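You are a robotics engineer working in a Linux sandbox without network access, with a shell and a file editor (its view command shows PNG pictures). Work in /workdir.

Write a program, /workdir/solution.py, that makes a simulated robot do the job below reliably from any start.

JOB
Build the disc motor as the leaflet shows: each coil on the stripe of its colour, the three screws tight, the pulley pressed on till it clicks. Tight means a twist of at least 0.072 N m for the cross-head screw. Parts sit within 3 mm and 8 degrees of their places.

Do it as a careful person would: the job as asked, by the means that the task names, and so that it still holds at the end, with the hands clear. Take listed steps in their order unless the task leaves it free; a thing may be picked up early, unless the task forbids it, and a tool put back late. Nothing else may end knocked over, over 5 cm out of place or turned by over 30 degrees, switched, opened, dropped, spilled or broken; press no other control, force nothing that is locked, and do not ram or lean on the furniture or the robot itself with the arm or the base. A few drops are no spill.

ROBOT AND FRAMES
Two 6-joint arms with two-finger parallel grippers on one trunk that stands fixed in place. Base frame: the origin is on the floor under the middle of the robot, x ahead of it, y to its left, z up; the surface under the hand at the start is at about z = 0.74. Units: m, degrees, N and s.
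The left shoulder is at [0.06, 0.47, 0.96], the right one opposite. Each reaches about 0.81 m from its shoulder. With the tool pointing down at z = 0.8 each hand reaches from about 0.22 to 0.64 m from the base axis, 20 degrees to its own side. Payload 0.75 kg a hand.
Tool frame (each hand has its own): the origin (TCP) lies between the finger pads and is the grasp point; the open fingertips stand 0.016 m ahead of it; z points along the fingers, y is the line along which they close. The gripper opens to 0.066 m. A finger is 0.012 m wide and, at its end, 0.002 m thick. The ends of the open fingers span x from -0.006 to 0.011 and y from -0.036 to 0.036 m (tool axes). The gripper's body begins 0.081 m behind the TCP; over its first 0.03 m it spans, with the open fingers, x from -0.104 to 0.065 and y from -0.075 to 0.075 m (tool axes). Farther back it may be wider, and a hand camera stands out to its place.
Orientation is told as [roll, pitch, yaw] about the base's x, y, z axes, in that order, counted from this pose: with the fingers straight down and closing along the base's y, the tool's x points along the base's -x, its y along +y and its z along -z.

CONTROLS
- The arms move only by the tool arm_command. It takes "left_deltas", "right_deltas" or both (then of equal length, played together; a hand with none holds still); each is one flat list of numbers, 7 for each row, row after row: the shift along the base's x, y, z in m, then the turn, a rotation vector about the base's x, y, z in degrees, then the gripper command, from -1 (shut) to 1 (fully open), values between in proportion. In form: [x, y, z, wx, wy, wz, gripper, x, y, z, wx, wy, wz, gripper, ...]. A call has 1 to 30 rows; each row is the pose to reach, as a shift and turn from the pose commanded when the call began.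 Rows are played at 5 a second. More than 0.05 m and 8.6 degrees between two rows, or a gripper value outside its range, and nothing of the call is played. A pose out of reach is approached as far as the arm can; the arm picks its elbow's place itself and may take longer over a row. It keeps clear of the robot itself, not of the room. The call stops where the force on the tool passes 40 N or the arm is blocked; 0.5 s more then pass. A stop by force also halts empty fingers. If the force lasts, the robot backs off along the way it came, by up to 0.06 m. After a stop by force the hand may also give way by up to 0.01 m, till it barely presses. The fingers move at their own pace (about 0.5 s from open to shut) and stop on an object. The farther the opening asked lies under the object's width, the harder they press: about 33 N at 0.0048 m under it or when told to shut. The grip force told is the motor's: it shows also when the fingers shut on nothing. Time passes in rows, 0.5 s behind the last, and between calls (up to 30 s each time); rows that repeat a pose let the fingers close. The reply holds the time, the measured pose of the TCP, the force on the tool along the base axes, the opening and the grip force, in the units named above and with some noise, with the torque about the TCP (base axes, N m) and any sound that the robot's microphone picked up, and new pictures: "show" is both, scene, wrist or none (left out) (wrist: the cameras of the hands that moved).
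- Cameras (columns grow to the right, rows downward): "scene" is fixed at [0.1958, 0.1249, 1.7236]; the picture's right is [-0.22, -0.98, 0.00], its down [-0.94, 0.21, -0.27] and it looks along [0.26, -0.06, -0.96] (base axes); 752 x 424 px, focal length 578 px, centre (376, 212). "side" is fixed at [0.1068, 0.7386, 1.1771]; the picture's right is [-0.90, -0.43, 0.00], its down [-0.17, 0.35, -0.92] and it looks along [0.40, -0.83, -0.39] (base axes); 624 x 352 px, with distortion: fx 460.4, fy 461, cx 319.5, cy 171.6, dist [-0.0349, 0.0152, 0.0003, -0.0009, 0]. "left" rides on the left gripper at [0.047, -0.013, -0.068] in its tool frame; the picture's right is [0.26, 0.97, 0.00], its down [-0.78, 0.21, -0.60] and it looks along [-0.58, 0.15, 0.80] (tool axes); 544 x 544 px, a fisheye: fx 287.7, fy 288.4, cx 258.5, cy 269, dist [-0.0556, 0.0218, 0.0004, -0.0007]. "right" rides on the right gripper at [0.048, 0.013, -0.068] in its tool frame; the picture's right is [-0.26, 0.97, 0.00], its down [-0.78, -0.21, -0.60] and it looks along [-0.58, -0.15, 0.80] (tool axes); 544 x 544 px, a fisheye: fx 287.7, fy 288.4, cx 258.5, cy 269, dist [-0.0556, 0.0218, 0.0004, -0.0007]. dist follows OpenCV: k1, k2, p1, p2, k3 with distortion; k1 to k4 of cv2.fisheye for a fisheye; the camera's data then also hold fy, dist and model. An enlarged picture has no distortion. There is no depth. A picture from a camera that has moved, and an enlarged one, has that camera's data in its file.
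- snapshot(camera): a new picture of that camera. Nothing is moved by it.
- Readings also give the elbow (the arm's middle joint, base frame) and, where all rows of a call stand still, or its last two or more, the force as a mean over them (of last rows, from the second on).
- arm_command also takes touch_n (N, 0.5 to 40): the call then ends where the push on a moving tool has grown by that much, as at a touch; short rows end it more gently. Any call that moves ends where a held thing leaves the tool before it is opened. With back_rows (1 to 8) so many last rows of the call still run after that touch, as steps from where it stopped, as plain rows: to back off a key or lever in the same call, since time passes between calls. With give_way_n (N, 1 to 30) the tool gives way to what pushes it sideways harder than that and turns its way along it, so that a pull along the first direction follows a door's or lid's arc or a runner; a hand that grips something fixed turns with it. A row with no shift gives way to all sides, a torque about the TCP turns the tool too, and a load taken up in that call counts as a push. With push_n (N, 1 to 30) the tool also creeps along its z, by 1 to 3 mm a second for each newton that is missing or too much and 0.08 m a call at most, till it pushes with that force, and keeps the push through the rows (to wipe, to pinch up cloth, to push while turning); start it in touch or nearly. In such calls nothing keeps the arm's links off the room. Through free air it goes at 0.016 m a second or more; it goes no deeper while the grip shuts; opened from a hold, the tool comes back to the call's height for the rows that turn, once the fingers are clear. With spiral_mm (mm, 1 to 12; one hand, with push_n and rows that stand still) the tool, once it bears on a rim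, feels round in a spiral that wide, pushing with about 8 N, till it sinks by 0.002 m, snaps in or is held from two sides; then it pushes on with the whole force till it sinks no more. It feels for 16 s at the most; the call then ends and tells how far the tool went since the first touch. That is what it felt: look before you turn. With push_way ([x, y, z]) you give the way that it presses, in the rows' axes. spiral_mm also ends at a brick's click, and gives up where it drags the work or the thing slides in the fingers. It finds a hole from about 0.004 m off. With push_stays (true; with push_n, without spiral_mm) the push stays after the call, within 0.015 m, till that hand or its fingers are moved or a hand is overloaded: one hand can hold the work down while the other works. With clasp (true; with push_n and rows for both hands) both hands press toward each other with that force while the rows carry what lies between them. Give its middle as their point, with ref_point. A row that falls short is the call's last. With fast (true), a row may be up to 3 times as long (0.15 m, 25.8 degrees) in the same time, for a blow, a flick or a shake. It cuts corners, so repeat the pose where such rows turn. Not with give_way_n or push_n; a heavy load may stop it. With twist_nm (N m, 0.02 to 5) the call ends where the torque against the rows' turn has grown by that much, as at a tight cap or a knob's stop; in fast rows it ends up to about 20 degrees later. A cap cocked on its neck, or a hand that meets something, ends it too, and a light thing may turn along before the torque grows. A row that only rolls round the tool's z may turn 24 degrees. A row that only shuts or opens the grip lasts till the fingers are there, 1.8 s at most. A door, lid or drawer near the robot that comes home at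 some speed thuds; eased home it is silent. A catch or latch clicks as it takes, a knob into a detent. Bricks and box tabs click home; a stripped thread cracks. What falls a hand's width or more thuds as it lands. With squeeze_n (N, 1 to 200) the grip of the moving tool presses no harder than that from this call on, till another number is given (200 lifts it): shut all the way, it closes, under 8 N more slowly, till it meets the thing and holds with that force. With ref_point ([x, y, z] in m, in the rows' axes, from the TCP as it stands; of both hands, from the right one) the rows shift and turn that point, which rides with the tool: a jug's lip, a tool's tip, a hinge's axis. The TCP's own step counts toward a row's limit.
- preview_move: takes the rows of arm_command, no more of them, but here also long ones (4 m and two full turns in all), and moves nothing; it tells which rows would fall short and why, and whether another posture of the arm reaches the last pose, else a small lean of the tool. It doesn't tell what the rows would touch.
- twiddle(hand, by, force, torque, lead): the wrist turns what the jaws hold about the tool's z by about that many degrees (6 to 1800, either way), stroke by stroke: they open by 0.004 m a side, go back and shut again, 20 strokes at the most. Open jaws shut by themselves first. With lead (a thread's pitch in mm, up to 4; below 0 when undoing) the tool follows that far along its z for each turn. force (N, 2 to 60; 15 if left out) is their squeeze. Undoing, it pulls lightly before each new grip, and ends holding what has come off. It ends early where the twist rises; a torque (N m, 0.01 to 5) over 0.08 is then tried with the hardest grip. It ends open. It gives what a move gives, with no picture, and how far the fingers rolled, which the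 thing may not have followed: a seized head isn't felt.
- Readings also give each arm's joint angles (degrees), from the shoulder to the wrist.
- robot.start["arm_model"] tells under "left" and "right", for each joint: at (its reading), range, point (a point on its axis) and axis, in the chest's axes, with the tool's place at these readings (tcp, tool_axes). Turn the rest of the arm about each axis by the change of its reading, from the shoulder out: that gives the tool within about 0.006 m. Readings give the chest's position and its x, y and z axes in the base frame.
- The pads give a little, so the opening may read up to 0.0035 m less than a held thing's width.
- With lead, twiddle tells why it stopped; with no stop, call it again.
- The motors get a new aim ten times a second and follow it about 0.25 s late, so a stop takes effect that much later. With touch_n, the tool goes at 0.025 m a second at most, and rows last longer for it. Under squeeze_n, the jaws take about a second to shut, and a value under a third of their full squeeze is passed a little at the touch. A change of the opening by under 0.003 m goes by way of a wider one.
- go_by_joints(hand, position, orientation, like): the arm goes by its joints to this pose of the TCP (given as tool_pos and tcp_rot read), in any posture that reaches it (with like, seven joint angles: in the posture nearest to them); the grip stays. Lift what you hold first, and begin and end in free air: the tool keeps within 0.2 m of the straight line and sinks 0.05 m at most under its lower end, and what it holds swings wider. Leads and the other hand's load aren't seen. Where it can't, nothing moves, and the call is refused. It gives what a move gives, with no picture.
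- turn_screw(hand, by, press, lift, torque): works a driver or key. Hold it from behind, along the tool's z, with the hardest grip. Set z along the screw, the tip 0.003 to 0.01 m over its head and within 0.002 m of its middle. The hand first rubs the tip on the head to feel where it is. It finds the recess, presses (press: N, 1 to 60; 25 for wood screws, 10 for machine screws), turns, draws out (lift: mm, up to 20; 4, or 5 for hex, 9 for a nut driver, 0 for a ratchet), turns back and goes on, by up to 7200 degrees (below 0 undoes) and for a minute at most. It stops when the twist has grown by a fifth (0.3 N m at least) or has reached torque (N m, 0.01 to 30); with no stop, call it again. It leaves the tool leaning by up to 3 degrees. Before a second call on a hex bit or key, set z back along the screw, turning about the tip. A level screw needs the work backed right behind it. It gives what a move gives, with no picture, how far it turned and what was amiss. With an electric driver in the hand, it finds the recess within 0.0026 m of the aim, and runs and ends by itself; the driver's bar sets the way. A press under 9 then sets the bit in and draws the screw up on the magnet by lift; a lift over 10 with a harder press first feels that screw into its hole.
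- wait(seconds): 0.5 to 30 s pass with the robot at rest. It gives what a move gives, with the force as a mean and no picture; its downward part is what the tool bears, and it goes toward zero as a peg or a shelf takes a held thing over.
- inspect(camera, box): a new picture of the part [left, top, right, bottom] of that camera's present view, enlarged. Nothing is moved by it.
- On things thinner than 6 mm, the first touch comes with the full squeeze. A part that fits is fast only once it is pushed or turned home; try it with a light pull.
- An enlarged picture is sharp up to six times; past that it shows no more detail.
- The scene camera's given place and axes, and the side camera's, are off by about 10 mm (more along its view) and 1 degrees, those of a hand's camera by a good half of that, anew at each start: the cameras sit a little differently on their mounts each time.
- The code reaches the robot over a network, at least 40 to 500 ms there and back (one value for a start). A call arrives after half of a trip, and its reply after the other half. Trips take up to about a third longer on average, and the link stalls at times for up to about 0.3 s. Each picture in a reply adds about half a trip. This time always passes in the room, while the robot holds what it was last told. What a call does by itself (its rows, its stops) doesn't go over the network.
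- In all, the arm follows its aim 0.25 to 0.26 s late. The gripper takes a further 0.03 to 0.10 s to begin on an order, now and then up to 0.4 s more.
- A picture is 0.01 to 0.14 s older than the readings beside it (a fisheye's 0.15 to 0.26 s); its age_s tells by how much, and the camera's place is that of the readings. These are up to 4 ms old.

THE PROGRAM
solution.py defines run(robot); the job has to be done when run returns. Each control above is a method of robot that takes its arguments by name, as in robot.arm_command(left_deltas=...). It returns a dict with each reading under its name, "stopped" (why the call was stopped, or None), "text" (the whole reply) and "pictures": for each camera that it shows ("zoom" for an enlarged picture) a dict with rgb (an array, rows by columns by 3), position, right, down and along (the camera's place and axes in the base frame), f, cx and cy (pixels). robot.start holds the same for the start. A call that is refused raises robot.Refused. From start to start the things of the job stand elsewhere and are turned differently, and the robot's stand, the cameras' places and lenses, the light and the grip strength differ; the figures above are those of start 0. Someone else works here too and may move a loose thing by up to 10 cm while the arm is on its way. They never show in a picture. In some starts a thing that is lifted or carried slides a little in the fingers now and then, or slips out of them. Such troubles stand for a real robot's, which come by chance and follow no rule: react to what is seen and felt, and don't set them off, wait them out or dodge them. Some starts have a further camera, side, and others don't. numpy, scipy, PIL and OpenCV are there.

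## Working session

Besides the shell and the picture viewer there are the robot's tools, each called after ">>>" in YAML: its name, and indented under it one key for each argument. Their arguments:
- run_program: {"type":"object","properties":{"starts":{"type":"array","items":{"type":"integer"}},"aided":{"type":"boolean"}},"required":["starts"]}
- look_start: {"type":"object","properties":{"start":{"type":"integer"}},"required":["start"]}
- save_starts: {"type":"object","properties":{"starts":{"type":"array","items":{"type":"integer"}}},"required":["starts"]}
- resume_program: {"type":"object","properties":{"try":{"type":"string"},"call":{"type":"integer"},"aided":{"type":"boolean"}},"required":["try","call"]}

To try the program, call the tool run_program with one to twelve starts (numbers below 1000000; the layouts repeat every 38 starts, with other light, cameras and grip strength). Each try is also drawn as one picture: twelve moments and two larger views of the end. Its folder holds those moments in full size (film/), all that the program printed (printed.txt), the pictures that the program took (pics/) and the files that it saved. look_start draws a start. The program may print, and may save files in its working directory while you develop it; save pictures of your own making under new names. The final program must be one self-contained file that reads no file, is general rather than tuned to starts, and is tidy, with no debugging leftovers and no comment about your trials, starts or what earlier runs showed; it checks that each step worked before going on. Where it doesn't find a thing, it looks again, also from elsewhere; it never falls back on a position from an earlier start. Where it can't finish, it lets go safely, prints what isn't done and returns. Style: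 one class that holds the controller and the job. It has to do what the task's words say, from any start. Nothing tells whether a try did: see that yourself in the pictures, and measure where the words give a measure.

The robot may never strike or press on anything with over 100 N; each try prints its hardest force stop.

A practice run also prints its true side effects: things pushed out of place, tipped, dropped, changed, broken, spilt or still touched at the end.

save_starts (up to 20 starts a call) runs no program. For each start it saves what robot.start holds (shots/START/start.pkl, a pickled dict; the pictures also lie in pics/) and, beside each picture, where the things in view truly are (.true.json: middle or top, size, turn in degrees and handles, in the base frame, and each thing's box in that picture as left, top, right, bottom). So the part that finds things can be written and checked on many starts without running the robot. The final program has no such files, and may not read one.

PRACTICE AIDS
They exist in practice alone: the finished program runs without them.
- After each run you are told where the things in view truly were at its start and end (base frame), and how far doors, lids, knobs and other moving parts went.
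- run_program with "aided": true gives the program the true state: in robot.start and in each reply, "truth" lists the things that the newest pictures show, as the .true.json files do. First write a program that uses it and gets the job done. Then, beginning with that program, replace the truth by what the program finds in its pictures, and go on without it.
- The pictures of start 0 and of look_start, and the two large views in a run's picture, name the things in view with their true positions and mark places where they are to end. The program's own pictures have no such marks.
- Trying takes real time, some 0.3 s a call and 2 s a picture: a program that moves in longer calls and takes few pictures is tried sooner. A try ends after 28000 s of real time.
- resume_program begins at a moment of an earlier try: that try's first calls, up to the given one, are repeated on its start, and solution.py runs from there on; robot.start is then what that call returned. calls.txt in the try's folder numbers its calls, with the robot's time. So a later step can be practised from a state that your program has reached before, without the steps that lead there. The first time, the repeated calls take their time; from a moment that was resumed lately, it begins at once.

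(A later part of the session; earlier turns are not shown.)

```bash
cd /workdir && grep -v ' base ' runs/029_start9/notes.txt | cut -c1-220 | head -330
```

```text
0 t0 start 9
36 t82 found rotor [-103.  237.   31.] [0. 0. 1.]
36 t82 found plate [  25. -190.   14.] [0.01 0.01 1.  ]
36 t82 found bearing [-125.  115.   13.] [0.01 0.02 1.  ]
36 t82 found bearing [-65. 115.  13.] [-0.   -0.01  1.  ]
36 t82 found pulley [ -55. -130.    8.] [ 0.   -0.01  1.  ]
36 t82 found red coil [ 52. 174.  10.] [-0. -0.  1.]
36 t82 found red coil [-181.  116.    6.] [-0.44  0.04  0.9 ]
36 t82 found yellow coil [ 79. 121.  10.] [-0. -0.  1.]
36 t82 found yellow coil [ 83. 265.  10.] [ 0.   -0.01  1.  ]
36 t82 found blue coil [-180.   18.    6.] [-0.47  0.06  0.88]
36 t82 found blue coil [173. 264.  -0.] [ 0.   -0.01  1.  ]
36 t82 found sleeve [-155. -185.    7.] [-0.05  0.01  1.  ]
36 t82 found screw [ -42. -242.    9.] [-0.07  0.02  1.  ]
36 t82 found screw [ -34. -281.    9.] [-0.03  0.11  0.99]
36 t82 found screw [-169.  -29.    8.] [ 0.05 -0.02  1.  ]
36 t82 CHECKPOINT 
36 t82 PLAN bearing left 2.99 [-65. 115.  13.] tilt 0 w 30 [-41. -46.  89.  -7.  33.  29.] [-47. -24.  46.   1.  53.   5.] the lower bearing
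39 t114 examine bearing left 0.83 241 [ 0.39 -0.31  0.12] [ 0. -0.  1.]
40 t117  at grip [ 0.85 -0.47  0.82] [-0.06 -0.09  0.03]
42 t121  gap 28.7 30
43 t121  hold 0.8 578 [ 0.37 -0.26 -0.48  0.99  0.02 -0.31]
45 t126  hold 0.77 588 [-0.21  0.27 -0.16 -0.27 -0.05  0.04]
46 t126  work 0.75 0.63 936 [ 0.97  0.28  0.74 -0.25 -0.08  0.2 ] [0.54 0.03 0.17]
48 t130      settle [ 1.06 -1.51  1.88] [0.12 0.   1.23] [0.   0.   0.86] [1. 1. 1.]
48 t130  over True [-0.01 -0.91  1.69] [-0.19 -0.05 -0.06]
49 t132    dip [-0.29  0.75 -0.91] [ 0.7 -0.3 -0.9]
50 t133    dip [-0.62  1.03 -1.01] [ 3.8 -3.4  0. ]
52 t135  hold 0.77 574 [ 0.44 -0.41  0.18  0.1   2.34  0.21]
53 t135  work 0.74 0.77 876 [ 0.4   0.14  0.48 -0.05  0.05  0.08] [-0.05  0.02  0.07]
55 t139      settle [ 1.48 -2.67  3.03] [0.32 0.   2.04] [-0.63  0.    1.73] [1. 1. 1.]
56 t140      settle [-1.47  1.36 -2.04] [0.42 0.   1.33] [-0.15 -0.    1.29] [1.9 1.  1. ]
56 t140  over True [ 1.08 -0.94  4.08] [-0.25  0.01  0.3 ]
57 t142    dip [-0.37  0.52 -1.83] [-8.2  9.1 -1.2]
58 t143    dip [-0.55  0.78 -4.14] [-7.6  7.8 -1.5]
63 t150  slot 0.78 426 [0.25 0.34 0.16] [0.26 0.15 0.45]
63 t150 CHECKPOINT 
63 t150 PLAN rotor left 1.37 [-103.  237.   31.] tilt 0 w 7.6 [-41. -66. 112.  29.  35. -70.] [-47. -33.  52.   1.  52.   5.] the rotor
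65 t154 examine rotor left 0.81 213 [1.28 0.56 0.17] [-0.01  0.    1.  ]
66 t158  at grip [-0.48  0.09 -0.48] [0.11 0.09 0.14]
68 t161  gap 7.0 7.6
69 t161  hold 0.47 436 [-0.13  0.24  0.59 -1.21 -0.42 -2.4 ]
69 t161  hold 0.47 437 [-0.14  0.24  0.55 -1.26 -0.49 -2.48]
71 t169  hold 0.45 435 [-0.89 -0.24  0.04 -0.01 -0.87 -0.67]
71 t169  hold 0.45 435 [-0.9  -0.25  0.   -0.28 -0.6  -1.45]
72 t169  work 0.78 0.79 596 [ 0.13  0.35  0.32 -0.13 -0.01  0.04] [0.02 0.01 0.19]
73 t172      settle [ 2.76 -0.94 -2.16] [1.61 0.   3.1 ] [0.94 0.73 0.59] [1. 1. 1.]
74 t174      settle [ 1.24 -1.61  0.24] [0.15 0.   1.96] [0.   0.21 0.76] [1. 1. 1.]
75 t175      settle [ 0.06 -1.31  1.05] [0.75 0.   0.74] [-0.56  0.    1.31] [1.   1.15 1.  ]
76 t176      settle [-0.57 -2.05 -1.46] [1.72 0.   1.72] [0.74 1.1  0.84] [1.9 1.  1. ]
77 t178      settle [ 1.17 -0.96  1.45] [0.35 0.   1.02] [ 0.84 -0.    0.66] [1. 1. 1.]
78 t179      settle [ 1.72 -1.36  0.36] [0.53 0.   2.01] [0.58 0.62 0.29] [1. 1. 1.]
78 t179  over False [-0.29  0.67  2.84] [ 0.65  0.44 -0.54]
79 t180    dip [-1.54  1.65 -0.37] [-0.5  0.9  0.2]
80 t182    dip [-1.99  2.79 -0.26] [-8.2  9.5 -0.2]
82 t184  hold 0.45 430 [ 0.08  0.15  0.04  0.03  0.13 -0.02]
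82 t184  hold 0.45 431 [0.08 0.15 0.05 0.04 0.07 0.02]
83 t184  work 0.77 0.7 578 [ 0.49  0.31  0.23 -0.02 -0.01  0.01] [0.28 0.24 0.24]
85 t189      settle [ 0.7  -2.45  4.42] [0.91 0.   0.95] [0.5  0.11 0.62] [1. 1. 1.]
86 t190      settle [ 0.13 -1.79  1.45] [0.98 0.   1.03] [-0.23  0.    1.76] [1.   1.15 1.  ]
87 t192      settle [-1.21  0.05 -0.77] [0.93 0.   0.54] [-0.23 -0.    1.19] [1.9 1.  1. ]
88 t193      settle [ 1.22 -1.6   1.97] [0.06 0.   1.39] [0.  0.  1.5] [2.8 1.  1. ]
89 t195      settle [-0.36  0.95 -0.97] [0.29 0.   0.67] [-0.18 -0.   -1.67] [1. 1. 1.]
90 t196      settle [ 0.89 -0.32 -1.28] [0.5 0.  1.2] [1.43 1.39 1.62] [1.9 1.  1.3]
90 t196  over False [-0.21  0.03  3.37] [ 0.46  0.52 -0.4 ]
91 t197    dip [-1.76  2.13 -3.04] [-3.1  4.  -2.3]
92 t199    low [-0.15  0.7   0.55] [ 7.  -6.7 -0.4]
93 t199  hold 0.44 427 [-0.86 -0.28  0.27  0.27 -1.4   0.58]
93 t199  hold 0.44 427 [-0.87 -0.31  0.25  0.21 -1.32  0.82]
93 t199  in 0.56 1.1 0.25
98 t207  slot 0.72 407 [-0.23  1.07  0.23] [-0.04  0.2   0.12]
98 t207 CHECKPOINT 
98 t207 PLAN sleeve right 2.93 [-155. -185.    7.] tilt 2 w 18 [ 61. -37.  78. -20.  69. 146.] [ 50. -30.  51.  -1.  37.   6.] the sleeve
101 t218 examine sleeve right 0.82 212 [-0.97 -0.29 -0.2 ] [-0. -0.  1.]
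102 t221  at grip [0.21 1.16 0.06] [ 0.16  0.11 -0.04]
104 t225  gap 16.9 18
105 t225  hold 0.75 258 [-0.41 -0.13  0.13  0.05 -0.44 -0.32]
107 t235  hold 0.81 255 [ 0.1   0.   -0.15  0.12 -0.02 -0.05]
108 t235  work 0.75 0.74 385 [ 0.24 -0.23 -0.2   0.09  0.07  0.03] [ 0.05  0.04 -0.02]
110 t239      settle [ 1.53  0.12 -0.22] [0.98 0.   1.21] [ 1.09 -0.14 -0.28] [1. 1. 1.]
111 t240      settle [ 0.95 -0.22  0.78] [0.84 0.   0.4 ] [-0.11 -0.   -0.51] [1.   1.15 1.3 ]
112 t242      settle [0.9  0.17 1.13] [0.53 0.   0.58] [ 0.08 -0.   -0.44] [1.9 1.  1.6]
112 t242  over True [0.2  0.94 4.9 ] [ 0.4  -0.21  0.01]
113 t243    dip [-0.93 -0.35  0.62] [ 2.7  4.3 -0.9]
114 t244    dip [-1.71 -1.39 -3.34] [ 5.3  7.  -0.7]
115 t246    low [-0.16  0.09 33.35] [ 7.3  9.9 -0.7]
116 t247    low [-0.39  0.28 30.21] [-5.6 -6.3 -2.2]
117 t248    low [-0.62  0.34 27.22] [-5.8 -7.6 -1.7]
118 t250    low [-0.52  0.53 23.89] [-7.5 -9.1 -2.2]
119 t251    low [ 0.44  0.84 20.08] [ 2.   3.  -0.7]
120 t253    low [-0.03 -0.27 15.89] [ 0.7  2.5 -2.3]
121 t254    low [ 0.22  0.12 10.98] [ 0.5 -0.6 -3.6]
122 t254  hold 0.72 208 [ 0.17 -0.09 -0.03 -0.21  0.04 -0.24]
122 t254  in 10.92 0.47 3.0
127 t261  slot 0.55 289 [-0.71  0.75  0.35] [-0.12 -0.08  1.49]
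127 t261 CHECKPOINT 
127 t261 PLAN plate right 1.79 [  25. -190.   14.] tilt 0 w 15.8 [ 45. -23.  45. -17.  73. 110.] [ 48. -32.  52.   9.  48. -18.] the plate
129 t269 examine plate right 0.7 185 [-0.62 -1.1   0.05] [-0.    0.01  1.  ]
130 t272  at grip [0.26 0.05 0.99] [-0.03  0.01 -0.18]
132 t276  gap 15.3 15.8
133 t276  hold 0.5 198 [-0.33  0.28 -0.44 -0.6  -0.96 -0.28]
135 t287  hold 0.62 191 [ 0.27 -0.32 -0.02  0.13  0.32  0.22]
136 t287  work 0.74 0.81 491 [0.12 0.49 0.32 0.1  0.15 0.05] [-0.04  0.1   0.27]
138 t292      settle [-0.03  1.96 -0.04] [1.48 0.   1.35] [0.58 0.38 1.  ] [1. 1. 1.]
138 t292  over True [1.15 0.69 5.57] [-0.04 -0.14  0.1 ]
139 t293    dip [ 0.3  -0.06 -2.17] [ 7.8  9.6 -0.1]
144 t299  slot 0.68 344 [-0.28  0.77  0.2 ] [-0.22  0.19  0.49]
144 t299 CHECKPOINT 
144 t299 PLAN screw left 0.13 [-169.  -29.    8.] tilt 2 w 9.2 [-62. -31.  60.  -1.  59. -11.] [-45. -36.  55.   0.  66.   7.] the screw at 120 degrees
147 t312 examine screw left 0.87 164 [ 1.83 -1.33 -1.75] [ 0.01 -0.    1.  ]
148 t315  at grip [ 0.88  0.03 -0.04] [-0.09  0.11  0.09]
150 t319  gap 7.9 9.2
151 t319  hold 0.79 148 [-0.18  0.03 -1.43  2.08  0.44 -0.18]
153 t323  hold 0.79 149 [-0.37  0.08 -0.08 -0.06 -0.17 -0.09]
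154 t323  work 0.67 0.71 351 [ 0.1   0.06  0.37 -0.03  0.3   0.06] [ 0.08 -0.35  0.07]
156 t328      settle [ 2.04 -0.74  1.73] [1.14 0.   1.41] [-0.27  0.    2.4 ] [1. 1. 1.]
157 t329      settle [-0.29  1.65 -3.51] [0.78 0.   0.59] [0.31 1.09 0.04] [1.9 1.  1. ]
158 t330      settle [0.56 0.46 0.  ] [0.72 0.   0.04] [ 0.75 -0.   -0.  ] [2.8 1.  1.3]
158 t330  over True [ 0.57 -1.13  5.22] [ 0.14  0.07 -0.23]
159 t332    dip [-0.71  0.39 -1.85] [-8.   8.6 -1.9]
160 t333    dip [-1.03  0.73 -2.64] [-9.1  9.9 -1.4]
161 t334    low [ 0.27 -0.7   9.36] [-1.   1.7  0. ]
162 t336    low [ 0.07 -0.14  7.57] [ 1.1  0.5 -1.6]
163 t336  hold 0.66 124 [ 0.33  0.02 -0.39 -0.48  0.65  0.22]
163 t336  in 7.93 0.16 2.38
168 t343  slot 0.68 142 [0.59 1.56 1.68] [-0.17  0.89  1.11]
168 t343 CHECKPOINT 
168 t343 PLAN screw right 0.63 [ -34. -281.    9.] tilt 6 w 9.2 [ 26. -48.  93.  15.  38. -77.] [ 49. -35.  55.   2.  53.   2.] the screw at 240 degrees
171 t354 examine screw right 0.78 164 [-0.31  1.43 -0.66] [0.09 0.2  0.97]
171 t354 CHECKPOINT 
171 t354 PLAN screw right 0.51 [ -34. -280.   10.] tilt 12 w 9.2 [ 29. -46.  87.   6.  45. -51.] [ 49. -35.  55.   2.  53.   2.] the screw at 240 degrees
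173 t358 examine screw right 0.84 165 [ 0.95  0.85 -3.92] [0.02 0.02 1.  ]
173 t358 CHECKPOINT 
173 t358 PLAN screw right 0.77 [ -33. -279.   10.] tilt 0 w 9.2 [ 24. -49.  96.  24.  34. -70.] [ 49. -35.  55.   2.  53.   2.] the screw at 240 degrees
175 t364 examine screw right 0.88 172 [ 0.26  1.01 -2.93] [0.01 0.02 1.  ]
176 t368  at grip [ 0.65 -0.12  1.08] [ 0.24 -0.17 -0.31]
178 t371  gap 7.8 9.2
179 t371  hold 0.87 120 [ 0.49 -0.15 -1.16 -3.46  0.45  0.35]
181 t378  hold 0.78 123 [ 0.06 -0.11  0.05  0.18  0.18  0.32]
182 t378  work 0.75 0.71 371 [-0.09 -0.06 -0.19 -0.25  0.34  0.09] [ 0.12  0.31 -0.46]
183 t380  over True [0.57 1.09 5.44] [ 0.17 -0.02 -0.  ]
184 t382    dip [-0.8  -0.53 -2.14] [-6.3 -8.2 -3.6]
185 t383    dip [-0.77 -0.57 -2.25] [ 2.1  2.5 -0.5]
187 t385  hold 0.8 124 [ 0.07  0.15 -0.11  0.19  0.02  0.47]
188 t385  work 0.76 0.72 361 [ 0.04  0.27 -0.35 -0.21  0.32  0.15] [ 0.02  0.32 -0.5 ]
189 t387      settle [ 0.22  0.13 -3.89] [0.05 0.   1.07] [0.   0.79 1.23] [1. 1. 1.]
189 t387  over True [0.67 1.25 5.48] [-0.46  0.79  0.13]
190 t388    dip [-0.06  0.11 -0.51] [3.4 4.5 0.2]
191 t390    dip [-0.62 -0.1  -2.1 ] [-5.2 -5.8 -1.8]
193 t392  hold 0.8 123 [-0.15 -0.13  0.03  0.12 -0.04 -0.04]
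194 t392  work 0.77 0.72 348 [-0.04  0.24 -0.07 -0.2   0.29  0.16] [ 0.19  0.38 -0.36]
195 t394      settle [ 0.19  0.09 -4.37] [0.21 0.   1.12] [0.   0.28 0.1 ] [1. 1. 1.]
196 t395      settle [ 0.96 -0.29 -2.85] [0.82 0.   1.1 ] [-0.1   0.98  1.24] [1.   1.15 1.3 ]
196 t395  over True [0.82 1.14 4.49] [-0.94  0.98  0.2 ]
197 t397    dip [-1.03 -0.79 -2.18] [-5.6 -5.5 -2. ]
198 t398    dip [-1.25 -0.83 -2.27] [2.3 1.3 0.7]
200 t400  hold 0.81 123 [ 0.46 -0.02  0.14  0.17  0.44 -0.01]
201 t400  work 0.77 0.66 358 [-0.7   0.03 -0.41  0.03  0.37  0.3 ] [-0.29  0.1  -0.34]
202 t403      settle [ 1.38  1.16 -5.31] [0.03 0.   2.91] [-0.    1.    1.26] [1. 1. 1.]
202 t403  over True [0.53 0.49 4.84] [-2.24  1.77  0.2 ]
203 t404    dip [-1.28 -1.15 -2.32] [ 5.7  6.8 -1.2]
204 t405    dip [-2.21 -1.79 -2.38] [-7.6 -7.9 -1.4]
206 t407  hold 0.79 125 [-0.41  0.12 -0.27  0.02 -0.29  0.13]
207 t407  work 0.75 0.68 359 [-0.13 -0.19 -0.41 -0.14  0.33  0.02] [ 0.01  0.17 -0.74]
209 t412      settle [0.53 0.51 0.82] [0.18 0.   0.56] [ 0.   -0.    1.93] [1. 1. 1.]
209 t412  over True [0.93 1.37 6.24] [ 0.3  -0.26  0.1 ]
210 t413    dip [-0.37  0.1  -1.45] [8.4 9.2 0.3]
211 t415    dip [-1.62 -1.09 -1.9 ] [-1.2 -1.9  0.5]
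213 t416  hold 0.8 124 [-0.02 -0.1   0.04  0.24  0.03  0.33]
214 t416  work 0.76 0.72 352 [-0.15  0.35 -0.38 -0.2   0.3   0.09] [ 0.15  0.23 -0.38]
215 t419      settle [ 3.41  2.3  -3.4 ] [0.56 0.   4.78] [-0.42  0.69  0.58] [1. 1. 1.]
216 t420      settle [1.97 0.38 1.91] [1.08 0.   1.28] [ 1.32 -0.    0.81] [1.9 1.  1. ]
217 t422      settle [0. 0. 0.] [0.18 0.   0.19] [ 0. -0.  0.] [1. 1. 1.]
218 t423      settle [-0.37 -0.39 -2.52] [0.17 0.   0.05] [0.   0.05 0.  ] [1. 1. 1.]
218 t423  over True [0.75 0.69 5.81] [-0.2   0.07  0.1 ]
219 t424    dip [-0.96 -0.12 -2.2 ] [0.9 1.  1.5]
220 t426    dip [-1.14  0.12 -2.36] [-3.8 -5.6  0. ]
222 t428  hold 0.82 120 [ 0.21 -0.05 -0.07  0.35  1.73  0.1 ]
223 t428  work 0.75 0.73 355 [ 0.04  0.25 -0.13 -0.24  0.32  0.12] [ 0.06  0.28 -0.16]
224 t430      settle [ 0.52  1.78 -2.03] [0.99 0.   2.03] [0.66 1.29 1.95] [1. 1. 1.]
225 t432      settle [-1.67  0.12 -1.3 ] [1.24 0.   0.85] [ 0.83  0.   -0.29] [1. 1. 1.]
226 t433      settle [-0.44  0.47 -0.01] [0.64 0.   0.18] [-0.11 -0.    0.  ] [1.  1.  1.3]
227 t434      settle [-0.12  0.87  0.58] [0.72 0.   0.39] [0.55 0.   3.81] [1.9 1.  1. ]
228 t436      settle [-1.4  -0.66 -1.69] [0.49 0.   1.11] [-0.18  0.    0.19] [1. 1. 1.]
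229 t437      settle [-0.51  0.25 -2.8 ] [0.58 0.   0.4 ] [1.11 1.57 6.68] [1.9 1.  1.3]
229 t437  over False [2.17 1.55 5.22] [-3.02  1.59 -0.05]
230 t438    dip [ 0.42  0.05 -4.23] [6.2 6.9 0. ]
231 t440    low [ 0.12 -0.23 10.64] [ -8.4 -10.   -1.4]
232 t441    low [0.8  0.48 9.76] [-1.3 -1.6 -1.8]
233 t442    low [0.64 0.17 8.8 ] [-5.6 -5.5 -1.7]
234 t442  hold 0.72 98 [ 0.35  0.13 -0.55  0.02  0.77  0.17]
234 t442  in 9.22 0.97 5.85
239 t450  slot 0.72 140 [2.01 1.3  1.4 ] [ 0.16  0.22 -0.18]
239 t450 CHECKPOINT 
239 t450 PLAN screw right 4.94 [ -42. -242.    9.] tilt 4 w 9.2 [  23.  -30.   64.   27.   77. -145.] [ 46. -23.  38.   3.  38.  -1.] the screw at 0 degrees
241 t456 examine screw right 0.91 163 [-3.44  3.5  -1.06] [-0.01  0.01  1.  ]
243 t461      settle [-0.76  1.42 -1.65] [1.63 0.   0.7 ] [0.27 0.97 1.74] [1. 1. 1.]
244 t462      settle [-1.89  0.65 -0.77] [1.22 0.   1.04] [0.95 0.   0.31] [1.9 1.  1. ]
244 t462  at grip [ 0.54 -0.43 -0.85] [-0.34 -0.03  0.28]
246 t466  gap 8.3 9.2
247 t466  hold 0.89 140 [ 0.3  -0.13 -1.75 -1.21 -0.66  1.4 ]
249 t476  hold 0.91 140 [ 0.04 -0.19 -0.34 -0.04  0.   -0.34]
250 t476  work 0.69 0.67 551 [ 0.52  0.03  0.11 -0.23 -0.08 -0.04] [ 0.11  0.09 -0.07]
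252 t480      settle [ 0.24  0.58 -1.35] [0.3 0.  0.8] [-1.01 -0.37  1.09] [1. 1. 1.]
253 t482      settle [-0.96  0.05 -4.03] [0.71 0.   0.25] [-0.16  0.09  0.  ] [1.9  1.15 1.  ]
254 t483      settle [ 0.2   1.02 -2.45] [0.69 0.   1.25] [-0.68  1.62  1.61] [2.8 1.3 1. ]
254 t483  over True [ 0.04 -0.02  1.7 ] [-0.16  0.39  0.31]
255 t485    dip [-1.16 -1.27 -1.01] [-7.3 -7.8 -0.5]
256 t486    dip [-0.64 -0.94 -1.14] [-1.1 -1.  -0.9]
258 t488  hold 0.91 139 [ 0.05 -0.07  0.06  0.06  0.04 -0.19]
259 t488  work 0.7 0.68 569 [ 0.45  0.13 -0.01 -0.33 -0.03 -0.09] [ 0.21  0.07 -0.24]
261 t492      settle [-0.55  0.65 -0.01] [0.86 0.   0.06] [0.1 0.  0. ] [1. 1. 1.]
262 t493      settle [-0.52  0.61 -0.01] [0.8  0.   0.04] [0.66 0.   0.  ] [1.9 1.  1. ]
262 t493  over True [0.7  0.15 3.46] [-0.01  0.07  0.07]
263 t495    dip [ 0.01 -0.79  1.39] [ 0.  -0.3  1.2]
264 t496    dip [ 0.12 -0.21 -1.22] [-9.2 -9.8  0. ]
266 t498  hold 0.9 138 [-0.06  0.04 -0.1  -0.03  0.71 -0.19]
267 t498  work 0.7 0.67 555 [ 0.46  0.07  0.06 -0.35 -0.1  -0.09] [ 0.2   0.02 -0.22]
268 t501      settle [-0.61  1.04 -2.87] [1.23 0.   0.71] [1.27 1.83 4.71] [1. 1. 1.]
269 t502      settle [-1.75 -1.56 -4.09] [0.19 0.   1.61] [-0.   -0.    0.88] [1. 1. 1.]
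269 t502  over True [-0.03  0.25  3.19] [-1.58  1.55 -0.05]
270 t504    dip [-0.71 -0.92  0.15] [-3.9 -4.3 -1.3]
271 t505    dip [-1.04 -0.73 -1.15] [-3.6 -3.2 -1.2]
273 t507  hold 0.91 138 [ 0.15  0.04  0.11 -0.09  0.11 -0.33]
274 t507  work 0.69 0.66 553 [ 0.61  0.17  0.08 -0.34 -0.08 -0.13] [ 0.28  0.08 -0.32]
275 t509      settle [ 1.82  2.02 -3.39] [0.41 0.   3.29] [-0.86  0.87  1.31] [1. 1. 1.]
276 t510      settle [-0.56 -0.12 -2.89] [0.31 0.   0.21] [ 1.84  0.93 -0.  ] [1.9 1.  1. ]
277 t512      settle [-1.47 -0.93 -5.44] [0.32 0.   0.78] [ 1.31  1.9  -0.21] [1. 1. 1.]
277 t512  over True [0.75 0.66 3.28] [-2.49  2.21 -0.07]
278 t513    dip [ 0.17 -0.91 -4.43] [-9.  -9.5 -3.3]
279 t514    low [2.23 0.96 7.29] [16.5 16.9  1.3]
280 t514  hold 0.88 101 [-0.1  -0.01 -0.48  0.42 -0.49  0.49]
280 t514  in 7.73 2.91 3.59
285 t522  slot 0.71 117 [3.69 0.85 1.49] [ 0.99  0.42 -0.51]
285 t522 CHECKPOINT 
285 t522 fan left 38 40 90 10.64
288 t533  work 0.61 0.6 474 [ 0.52  0.61  0.78 -0.35  0.34  0.22] [-0.05 -0.04  0.01]
289 t533  slot 0.76 111 [3.96 1.11 1.68] [ 1.62  0.02 -0.27]
289 t533 screw 0 3.96 17.93 False []
291 t538      settle [-0.13  0.2   1.23] [0.47 0.   0.51] [0.   1.23 1.01] [1. 1. 1.]
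291 t538  at head [0.49 0.1  0.68]
292 t543  stroke 90 8.0 14.0 [-0.01  0.05  0.04] -0.06 [-2.58 -2.07  0.56]
294 t548  slot 0.82 105 [3.94 0.91 1.19] [1.55 0.31 0.  ]
294 t548 screw 1 3.94 25.25 False []
295 t549      settle [-0.24  0.39 -2.16] [0.38 0.   0.5 ] [-0.   -0.03 -0.  ] [1. 1. 1.]
296 t551      settle [-0.68  1.11 -3.68] [0.05 0.   0.52] [-0.    2.46 -2.25] [1.   1.15 1.  ]
297 t552      settle [0.09 0.9  1.06] [0.57 0.   0.85] [0.87 0.58 0.65] [1.  1.  1.3]
297 t552  at head [ 0.04 -0.52 -0.65]
298 t557  stroke 90 8.1 14.4 [ 0.12  0.18 -0.16] 0.01 [-2.59 -1.77 -0.52]
300 t562  slot 0.82 106 [3.76 0.89 1.27] [ 1.84  0.18 -0.08]
300 t562 screw 2 3.76 28.79 False []
301 t564      settle [-0.24  0.39 -2.13] [0.17 0.   0.08] [ 0.    0.28 -0.  ] [1. 1. 1.]
302 t565      settle [-0.26  0.43 -2.34] [0.23 0.   0.02] [0.   1.53 0.  ] [1.   1.15 1.  ]
302 t565  at head [-0.32  0.31 -0.84]
303 t570  stroke 90 8.1 14.6 [-0.21 -0.19  0.23] -0.06 [-3.02 -2.03 -0.51]
305 t574  slot 0.79 105 [3.56 1.2  1.82] [ 1.65  0.1  -0.37]
305 t574 screw 3 3.56 29.0 False []
306 t576      settle [-1.06  0.45 -0.86] [0.67 0.   0.87] [ 0.41  0.16 -0.3 ] [1. 1. 1.]
307 t578      settle [0. 0. 0.] [0.   0.   0.35] [-0.  0. -0.] [1.   1.15 1.3 ]
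308 t579      settle [0.41 0.36 0.  ] [0.55 0.   0.38] [-0.38 -0.    0.  ] [1. 1. 1.]
308 t579  at head [ 0.01 -0.97  1.14]
309 t584  stroke 90 8.2 15.5 [ 0.06  0.22 -0.14] -0.03 [-2.47 -1.67  1.64]
311 t588  slot 0.8 105 [3.36 1.17 1.83] [ 1.36  0.03 -0.4 ]
311 t588 screw 4 3.36 29.37 False []
311 t588  at head [0.62 0.12 0.75]
312 t594  stroke 90 8.0 14.3 [-0.15 -0.07  0.05] 0.01 [-2.32 -2.68  0.79]
314 t598  slot 0.8 105 [3.2  1.22 1.95] [ 1.81  0.15 -0.43]
314 t598 screw 5 3.2 28.05 False []
314 t598  at head [-0.16 -0.39 -0.28]
315 t604  stroke 90 8.3 14.7 [-0.22 -0.2   0.19] -0.02 [-2.88 -2.6   0.73]
317 t608  slot 0.8 105 [2.89 1.22 1.74] [ 1.57  0.43 -0.16]
317 t608 screw 6 2.89 29.85 False []
318 t610      settle [-0.63 -0.56 -0.  ] [0.85 0.   0.48] [ 0.44 -0.   -0.  ] [1. 1. 1.]
319 t612      settle [-0.54  0.86 -1.46] [0.14 0.   0.71] [ 0.   -0.    0.46] [1. 1. 1.]
320 t613      settle [-0.2   0.32 -1.76] [0.08 0.   0.14] [ 0.    0.39 -0.  ] [1. 1. 1.]
320 t613  at head [ 0.19 -0.64  2.24]
321 t618  stroke 90 8.4 15.2 [ 0.04  0.33 -0.18] -0.06 [-2.37 -3.22  2.7 ]
323 t623  slot 0.79 106 [2.69 1.22 1.96] [ 1.88  0.07 -0.33]
323 t623 screw 7 2.69 29.17 False []
324 t625      settle [-0.51  0.81 -1.36] [0.44 0.   0.66] [ 0.    0.   -0.08] [1. 1. 1.]
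324 t625  at head [-0.38  0.08  0.67]
325 t630  stroke 90 8.2 14.5 [ 0.16  0.18 -0.18] 0.02 [-2.73 -1.87  0.89]
327 t634  slot 0.79 105 [2.58 1.18 2.04] [ 1.89  0.16 -0.4 ]
327 t634 screw 8 2.58 30.64 False []
327 t634  at head [ 0.17 -0.43 -0.19]
328 t639  stroke 90 8.1 15.7 [-0.22 -0.17  0.21] -0.05 [-2.84 -2.43 -0.09]
330 t644  slot 0.79 105 [2.34 1.24 1.97] [ 1.66  0.19 -0.26]
330 t644 screw 9 2.34 31.13 False []
331 t646      settle [-0.13  0.22 -1.18] [0.09 0.   0.11] [-0.    0.71  0.  ] [1. 1. 1.]
332 t647      settle [-0.39  0.64 -3.51] [0.43 0.   0.13] [0.   1.92 0.  ] [1. 1. 1.]
332 t647  at head [-0.77 -0.47  0.01]
333 t652  stroke 90 8.5 13.1 [-0.03  0.11 -0.04] -0.03 [-2.52 -2.4   0.48]
335 t657  slot 0.79 105 [2.05 1.09 1.56] [ 1.42  0.32 -0.01]
335 t657 screw 10 2.05 30.96 False []
335 t657  at head [-0.18 -0.04  0.8 ]
336 t662  stroke 90 8.2 14.5 [ 0.17  0.2  -0.21] 0.03 [-2.39 -2.7   1.04]
338 t667  slot 0.78 105 [1.68 1.21 1.43] [0.96 0.32 0.37]
338 t667 screw 11 1.68 30.81 False []
339 t668      settle [ 0.21 -0.29 -2.6 ] [0.36 0.   0.92] [-0.    1.24  3.32] [1. 1. 1.]
340 t670      settle [-0.6   0.95 -1.6 ] [0.19 0.   0.78] [ 0.   -0.    0.05] [1. 1. 1.]
341 t671      settle [-0.33  0.54 -2.92] [0.33 0.   0.31] [-0.    1.07  0.  ] [1.  1.  1.3]
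341 t671  at head [-0.42 -0.58  0.36]
342 t676  stroke 90 8.1 16.3 [ 0.11  0.19 -0.2 ] 0.04 [-2.14 -2.2   0.62]
344 t681  slot 0.78 105 [1.56 1.39 1.37] [0.68 0.26 0.7 ]
344 t681 screw 12 1.56 30.41 False []
345 t682      settle [-1.03 -0.63 -1.02] [1.23 0.   0.08] [0.1  0.71 0.  ] [1. 1. 1.]
346 t684      settle [-0.83 -0.74 -0.01] [1.11 0.   0.16] [-0.24 -0.   -0.  ] [1.9 1.  1. ]
346 t684  at head [ 0.68 -0.62  0.47]
347 t689  stroke 90 8.3 15.5 [-0.23 -0.2   0.22] -0.04 [-2.43 -2.21  1.17]
349 t694  slot 0.75 105 [1.42 1.22 1.71] [1.16 0.75 0.27]
349 t694 screw 13 1.42 31.83 False []
350 t695      settle [0. 0. 0.] [0.14 0.   0.39] [-0. -0. -0.] [1. 1. 1.]
351 t697      settle [0. 0. 0.] [0.14 0.   0.48] [ 0.  0. -0.] [1. 1. 1.]
352 t698      settle [-0.45  0.72 -1.21] [0.   0.   0.59] [ 0.   -0.    2.09] [1. 1. 1.]
352 t698  at head [-0.21  0.2   0.56]
353 t703  stroke 90 8.4 12.5 [-0.19 -0.21  0.22] -0.04 [-2.14 -1.72  0.69]
355 t708  slot 0.75 105 [1.19 1.31 1.7 ] [0.87 0.68 0.37]
355 t708 screw 14 1.19 32.99 False []
356 t710      settle [-1.05 -0.31 -2.19] [1.07 0.   0.05] [0.6  0.68 0.  ] [1. 1. 1.]
356 t710  at head [0.58 0.26 0.67]
357 t715  stroke 90 8.3 14.7 [-0.1  -0.03  0.12] -0.07 [-2.22 -2.29  2.01]
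359 t719  slot 0.74 104 [0.97 1.42 1.88] [0.57 0.58 0.49]
359 t719 screw 15 0.97 32.19 False []
360 t721      settle [ 0.02  0.   -3.19] [0.02 0.   0.7 ] [0.   1.   1.76] [1. 1. 1.]
360 t721  at head [-0.28 -0.3   0.77]
361 t726  stroke 90 8.3 16.0 [-0.17 -0.17  0.2 ] -0.05 [-1.63 -2.16  1.  ]
363 t731  slot 0.75 104 [0.77 1.47 1.84] [0.56 0.73 0.52]
363 t731 screw 16 0.77 32.25 False []
364 t732      settle [ 0.05 -0.04 -3.21] [0.21 0.   0.75] [-0.    0.76  2.87] [1. 1. 1.]
365 t734      settle [-0.43  0.71 -3.85] [0.49 0.   0.37] [-0.    0.86  0.  ] [1. 1. 1.]
```

```bash
cd /workdir && grep -v ' base ' runs/029_start9/notes.txt | cut -c1-220 | tail -n +331 | grep -v settle | head -170
```

```text
365 t734  at head [-0.54 -0.16  0.77]
366 t737  stroke 50 8.0 20.9 [-0.11 -0.01  0.08] -0.1 [-0.72 -1.68  0.75]
368 t741  slot 0.74 105 [0.72 1.43 2.09] [0.9  0.88 0.44]
368 t741 screw 17 0.72 -20.27 False []
371 t746  at head [-0.26 -1.35  1.13]
372 t749  stroke 50 7.8 20.9 [-0.14 -0.34  0.08] 0.06 [-0.84 -1.74  0.91]
374 t753  slot 0.77 105 [0.56 1.34 2.1 ] [2.48 0.64 0.45]
374 t753 screw 18 0.56 16.95 False []
377 t758  at head [-1.86 -1.76  1.6 ]
378 t761  stroke 50 8.0 21.1 [ 0.15  0.35 -0.03] -0.1 [-1.58 -2.59  1.3 ]
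380 t765  slot 0.79 105 [0.57 1.23 2.33] [ 2.31  0.29 -0.26]
380 t765 screw 19 0.57 -31.33 False []
383 t769  at head [-0.41 -0.71  1.37]
384 t773  stroke 50 7.8 20.9 [-0.07  0.09  0.04] -0.1 [-0.8  -1.27  0.74]
386 t776  slot 0.76 105 [0.36 1.31 2.5 ] [ 2.81  0.2  -0.03]
386 t776 screw 20 0.36 9.03 False []
388 t780  at head [-0.05 -0.71  0.62]
389 t783  stroke 50 8.0 20.7 [ 0.13  0.35 -0.05] -0.09 [-0.92 -1.5   0.7 ]
391 t787  slot 0.78 105 [0.25 1.37 2.44] [ 2.3   0.77 -0.24]
391 t787 screw 21 0.25 -39.26 False []
394 t791  at head [ 0.03 -1.48  1.38]
395 t795  stroke 50 7.9 21.0 [-0.27 -0.24  0.07] -0.03 [-0.71 -2.43  1.2 ]
397 t799  slot 0.75 105 [0.28 1.23 2.65] [ 2.56  0.32 -0.5 ]
397 t799 screw 22 0.28 1.11 False []
400 t803  at head [-0.25 -1.55  2.11]
401 t807  stroke 50 8.0 20.5 [-0.16 -0.33  0.02] 0.09 [ 0.09 -1.49  2.  ]
403 t810  slot 0.75 106 [0.17 1.22 2.55] [ 3.13  0.2  -0.41]
403 t810 screw 23 0.17 40.89 False []
406 t815  at head [-0.07 -0.71  1.2 ]
407 t819  stroke 50 7.9 20.5 [-0.1   0.04  0.03] -0.08 [-0.56 -2.01  1.06]
409 t822  slot 0.72 106 [0.06 1.18 2.66] [ 3.37  0.03 -0.5 ]
409 t822 screw 24 0.06 -9.15 False []
412 t827  at head [-0.08 -1.36  1.31]
413 t830  stroke 50 8.1 21.0 [ 0.13  0.22 -0.03] -0.04 [-0.62 -1.89  1.19]
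415 t834  slot 0.72 105 [-0.06  1.17  2.51] [ 3.17 -0.03 -0.39]
415 t834 screw 25 -0.06 29.49 False []
418 t838  at head [ 0.61 -1.22  1.49]
419 t842  stroke 50 8.0 21.1 [-0.21 -0.34  0.01] 0.09 [-0.76 -1.69  1.55]
421 t846  slot 0.71 105 [-0.12  1.15  2.53] [ 2.81  0.3  -0.43]
421 t846 screw 26 -0.12 -22.43 False []
424 t850  at head [ 0.51 -0.82  1.65]
425 t854  stroke 50 8.0 20.8 [-0.26 -0.3   0.08] -0.01 [-0.95 -1.59  1.46]
427 t857  slot 0.71 105 [-0.35  1.26  2.28] [ 2.31  0.26 -0.41]
427 t857 screw 27 -0.35 15.42 False []
430 t862  at head [1.12 0.03 1.61]
431 t866  stroke 50 7.9 21.8 [ 0.11  0.05 -0.02] 0.03 [-0.02 -2.72  1.87]
433 t870  slot 0.79 104 [-0.34  1.13  2.19] [ 2.22  0.61 -0.48]
433 t870 screw 28 -0.34 -33.87 False []
436 t874  at head [ 0.45 -1.28  1.8 ]
437 t878  stroke 50 7.8 20.7 [-0.15 -0.32  0.03] 0.08 [-0.44 -1.9   1.68]
439 t881  slot 0.78 101 [-0.52  1.18  2.31] [ 2.13  0.35 -0.32]
439 t881 screw 29 -0.52 5.28 False []
442 t886  at head [-0.49 -0.64  2.16]
443 t890  stroke 50 7.8 21.4 [-0.2  -0.15  0.07] -0.05 [-0.75 -1.94  2.15]
445 t893  slot 0.8 90 [-0.59  1.15  2.3 ] [ 2.36  0.28 -0.43]
445 t893 screw 30 -0.59 -41.04 False []
448 t898  at head [ 1.14 -0.8   2.29]
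449 t901  stroke 50 7.9 20.6 [0.07 0.25 0.  ] -0.1 [ 0.02 -2.46  2.07]
451 t905  slot 0.78 82 [-0.6   0.87  2.15] [ 2.5   0.07 -0.49]
451 t905 screw 31 -0.6 16.38 False []
454 t909  at head [ 0.94 -0.54  1.97]
455 t913  stroke 50 8.2 21.2 [ 0.08  0.31 -0.04] -0.1 [-0.52 -2.    1.93]
457 t917  slot 0.75 82 [-0.6   0.86  2.25] [ 2.82 -0.33 -0.45]
457 t917 screw 32 -0.6 7.76 True [-0.04]
460 t921  at head [-0.11 -0.7   2.13]
461 t925  stroke 50 7.5 21.9 [ 0.02 -0.06 -0.01] 0.04 [-1.24 -1.22  2.07]
463 t929  slot 0.75 85 [-0.6   0.91  2.13] [ 3.13 -0.94 -0.25]
463 t929 screw 33 -0.6 6.78 True [-0.04 -0.01]
466 t933  at head [-0.82 -0.96  2.01]
467 t937  stroke 50 7.8 21.1 [ 0.09  0.29 -0.06] -0.07 [-0.24 -1.96  2.59]
469 t940  slot 0.75 84 [-0.58  0.88  2.22] [ 3.54 -0.9  -0.56]
469 t940 screw 34 -0.58 7.22 True [-0.04 -0.01 -0.06]
472 t945  at head [ 0.58 -0.77  2.11]
473 t948  stroke 50 7.6 21.0 [-0.04  0.1   0.02] -0.08 [-0.58 -1.98  2.08]
475 t952  slot 0.76 83 [-0.59  0.87  2.27] [ 3.6  -0.91 -0.51]
475 t952 screw 35 -0.59 6.03 True [-0.04 -0.01 -0.06  0.02]
478 t957  at head [1.1  0.34 2.82]
479 t960  stroke 50 7.1 21.0 [ 0.1   0.33 -0.02] -0.11 [ 0.62 -2.65  3.21]
481 t964  slot 0.76 82 [-0.57  0.83  2.24] [ 2.99 -0.55 -0.36]
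481 t964 screw 36 -0.57 6.36 True [-0.04 -0.01 -0.06  0.02 -0.02]
```

```bash
cd /workdir && grep -v ' base ' runs/029_start2/notes.txt | cut -c1-220 | grep -v settle | head -120
```

```text
0 t0 start 2
37 t78 found rotor [-138.  228.   30.] [0. 0. 1.]
37 t78 found plate [  25. -190.   14.] [0. 0. 1.]
37 t78 found bearing [-65. 115.  13.] [-0.    0.02  1.  ]
37 t78 found bearing [-125.  115.   13.] [0.01 0.03 1.  ]
37 t78 found pulley [-178.  -85.    6.] [-0.44 -0.04  0.9 ]
37 t78 found red coil [-161.   31.   10.] [-0.01  0.    1.  ]
37 t78 found red coil [ 17. 300.   2.] [ 0.01 -0.    1.  ]
37 t78 found yellow coil [140. 237.   1.] [-0.01 -0.01  1.  ]
37 t78 found yellow coil [ 98. 319.   1.] [0.01 0.01 1.  ]
37 t78 found blue coil [109.  79.  10.] [0.01 0.01 1.  ]
37 t78 found blue coil [-37. 379.   2.] [0.02 0.01 1.  ]
37 t78 found sleeve [-199. -154.   -3.] [0.06 0.05 1.  ]
37 t78 found screw [-133.   77.    9.] [ 0.06 -0.01  1.  ]
37 t78 found screw [-161. -154.    9.] [0.   0.05 1.  ]
37 t78 found screw [14. 97. 10.] [-0.03 -0.02  1.  ]
37 t78 CHECKPOINT 
37 t78 PLAN bearing right 0.54 [-125.  115.   13.] tilt 2 w 30 [ 55. -32.  61.  -2.  64.   4.] [ 36. -32.  61.  -1.  62.   1.] the lower bearing
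39 t109 examine bearing right 0.65 246 [ 1.35  0.24 -2.17] [-0.11 -0.04  0.99]
40 t112  at grip [-0.02  0.6  -0.13] [-0.27  0.04  0.02]
42 t116  gap 28.2 30
43 t116  hold 0.79 585 [ 0.8   0.23  0.12 -0.24 -0.08 -0.02]
45 t120  hold 0.78 589 [ 0.04 -0.17 -0.04  0.11  0.17 -0.07]
46 t120  work 0.77 0.65 824 [ 0.16  0.33  0.35 -0.06 -0.03  0.21] [-0.26  0.38  0.03]
50 t126  over True [2.04 1.62 4.92] [ 0.2  -0.2   0.48]
51 t127    dip [ 0.33  0.03 -1.77] [-6.9 -4.8 -0.4]
52 t128    dip [ 0.39 -0.44 -3.87] [ 4.6  3.4 -0.3]
57 t134  slot 0.85 437 [0.23 0.05 0.3 ] [ 0.1  -0.1   0.56]
57 t134 CHECKPOINT 
57 t134 PLAN rotor right 0.77 [-138.  228.   30.] tilt 0 w 7.6 [ 62. -30.  48.  -1.  58.  -4.] [ 35. -47.  77.   3.  46. -18.] the rotor
59 t138 examine rotor right 0.8 217 [0.49 0.1  0.47] [ 0. -0.  1.]
61 t142  at grip [-0.75 -0.99 -1.15] [-0.32  0.12  0.15]
63 t146  gap 6.8 7.6
64 t146  hold 0.44 425 [ 0.14  0.24 -0.24  0.63  1.04  2.78]
64 t146  hold 0.45 425 [ 0.15  0.27 -0.21  1.    0.85  3.69]
66 t152  hold 0.47 426 [-0.04 -0.05  0.05  0.07 -0.09  0.38]
66 t152  hold 0.48 424 [-0.04 -0.05  0.03 -0.03 -0.03  0.07]
67 t152  work 0.76 0.79 561 [0.42 0.16 0.29 0.19 0.06 0.08] [0.28 0.02 0.17]
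74 t162  over False [ 0.41 -0.38  2.05] [-0.14  0.15  0.24]
75 t163    dip [-2.39 -2.12 -6.  ] [ 2.8  1.8 -3.2]
76 t164    low [0.62 0.7  0.21] [-0.5  0.  -3.4]
77 t164  hold 0.46 426 [ 0.37  0.03 -0.06 -0.15  0.6  -0.4 ]
77 t164  hold 0.45 428 [ 0.37  0.02 -0.07 -0.02  0.52  0.17]
77 t164  in 0.18 1.16 1.65
82 t172  slot 0.75 402 [-0.15  0.33  0.18] [0.42 0.05 0.34]
82 t172 CHECKPOINT 
82 t172 PLAN sleeve right 0.05 [-199. -154.   -3.] tilt 4 w 18 [ 34. -61. 124.  -1.  32.  -3.] [ 36. -37.  60.  -1.  68.  16.] the sleeve
84 t176 examine sleeve right 0.65 255 [ 3.09  0.3  -1.27] [-0.32 -0.04  0.95]
84 t176 CHECKPOINT 
84 t176 PLAN sleeve right 1.08 [-196. -154.   -0.] tilt 18 w 18 [ 36. -62. 125.  -8.  30.   6.] [ 27. -37.  62.  20.  68.  74.] the sleeve
86 t178 examine sleeve right 0.62 256 [ 0.54 -0.32 -4.41] [-0.3  -0.09  0.95]
88 t182  at grip [-0.09 -0.63  0.11] [-0.12  0.27  0.15]
90 t186  gap 16.7 18
91 t186  hold 0.66 399 [ 2.8   0.03 -2.55 -0.71 19.45 -0.34]
93 t191  hold 0.57 398 [ 0.13  0.19 -0.16 -0.11  0.12 -0.02]
94 t191  work 0.78 0.85 349 [-0.    0.18  0.15  0.06  0.16  0.01] [0.06 0.04 0.03]
96 t194  over True [1.   1.13 4.44] [ 0.23 -0.07  0.08]
97 t196    dip [-0.07  0.4  -2.43] [-8.1 -6.4 -2.5]
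98 t197    dip [-1.06 -0.7  -7.21] [-5.3 -3.9 -2. ]
99 t198    low [-0.68 -0.49 29.11] [-5.3 -4.4 -1.8]
100 t199    low [ 0.38  0.46 27.11] [-11.2  -7.6  -0.8]
101 t200    low [ 0.65  0.38 21.93] [5.5 3.9 0. ]
102 t202    low [ 0.9   0.73 17.65] [-1.2 -0.9 -1.3]
103 t203    low [ 0.49  0.5  11.77] [ 4.6  4.3 -1.3]
104 t203  hold 0.54 270 [-0.1  -0.05  0.09  0.15  0.04 -0.08]
104 t203  in 11.66 1.21 3.54
109 t209  slot 0.49 290 [0.74 1.68 9.79] [ 0.25 -0.17  0.17]
109 t209 CHECKPOINT 
109 t209 PLAN sleeve right 0.05 [ 1.  1. 57.] tilt 9 w 18 [ 35. -42.  72.   0.  51.   0.] [ 36. -37.  60.  -1.  68.  16.] the sleeve
111 t213 examine sleeve right 0.74 173 [-0.3  -0.8  -0.21] [ 0.   -0.01  1.  ]
111 t213 CHECKPOINT 
111 t213 PLAN sleeve right 0.0 [ 1.  0. 57.] tilt 0 w 18 [ 36. -36.  60.  -1.  67.   1.] [ 36. -37.  60.  -1.  68.  16.] the sleeve
113 t215 examine sleeve right 0.67 176 [ 0.27 -0.28 -0.78] [-0.01  0.02  1.  ]
114 t218  at grip [ 0.18 -0.19  0.54] [0.09 0.03 0.1 ]
116 t221  gap 7.0 18
117 t221  hold 0.14 167 [-2.43 -0.57  6.62  3.07 -9.71  1.08]
117 t221  hold 0.4 250 [ -0.13  -0.24  15.51   6.48 -18.22   2.56]
119 t228  hold 0.49 239 [-2.53 -0.19  3.34  0.13 -0.02  0.3 ]
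119 t228  hold 0.5 246 [-2.89 -0.3   4.45  0.02  0.02  0.9 ]
120 t228  work 0.45 0.2 335 [-0.72 -0.02 -0.18  0.01 -0.19  0.18] [-0.35  0.03 -0.02]
126 t237  over False [ 0.56 -1.34  4.02] [-1.12  0.68  0.57]
127 t238    dip [-0.81 -2.91 -5.97] [ 0.1  0.  -2.4]
128 t239    low [ 1.12 -0.72 29.63] [-5.9 -3.9 -2.9]
129 t240    low [ 0.97 -0.63 23.39] [-3.7 -1.2 -3.1]
130 t242    low [ 0.27 -1.56 16.33] [-4.6 -2.9 -3.2]
131 t243    low [ 1.07 -0.96 12.72] [-7.4 -4.5 -1.8]
132 t244    low [ 1.6  -0.45 10.51] [ 1.3 -0.5 -0.9]
133 t244  hold 0.58 172 [-0.37 -0.02  0.83 -1.3  -0.36 -0.81]
133 t244  in 9.59 2.05 2.96
138 t250  slot 0.14 364 [14.83  0.42  2.74] [-0.72 -0.02 -0.18]
138 t250 CHECKPOINT 
159 t290 SETBACK RuntimeError('a sleeve is nowhere to be seen') 
159 t290 CHECKPOINT 
181 t338 SETBACK RuntimeError('a sleeve is nowhere to be seen') 
181 t338 CHECKPOINT 
203 t381 SETBACK RuntimeError('a sleeve is nowhere to be seen') 
203 t381 CHECKPOINT 
225 t423 SETBACK RuntimeError('a sleeve is nowhere to be seen') 
225 t423 CHECKPOINT 
247 t470 SETBACK RuntimeError('a sleeve is nowhere to be seen') 
247 t470 CHECKPOINT 
269 t514 SETBACK RuntimeError('a sleeve is nowhere to be seen') 
269 t514 CHECKPOINT 
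291 t555 SETBACK RuntimeError('a sleeve is nowhere to be seen') 
291 t555 CHECKPOINT 
313 t603 SETBACK RuntimeError('a sleeve is nowhere to be seen') 
313 t603 CHECKPOINT 
335 t646 SETBACK RuntimeError('a sleeve is nowhere to be seen') 
335 t646 CHECKPOINT 
357 t688 SETBACK RuntimeError('a sleeve is nowhere to be seen') 
357 t688 CHECKPOINT 
379 t736 SETBACK RuntimeError('a sleeve is nowhere to be seen') 
379 t736 CHECKPOINT 
401 t779 SETBACK RuntimeError('a sleeve is nowhere to be seen') 
```

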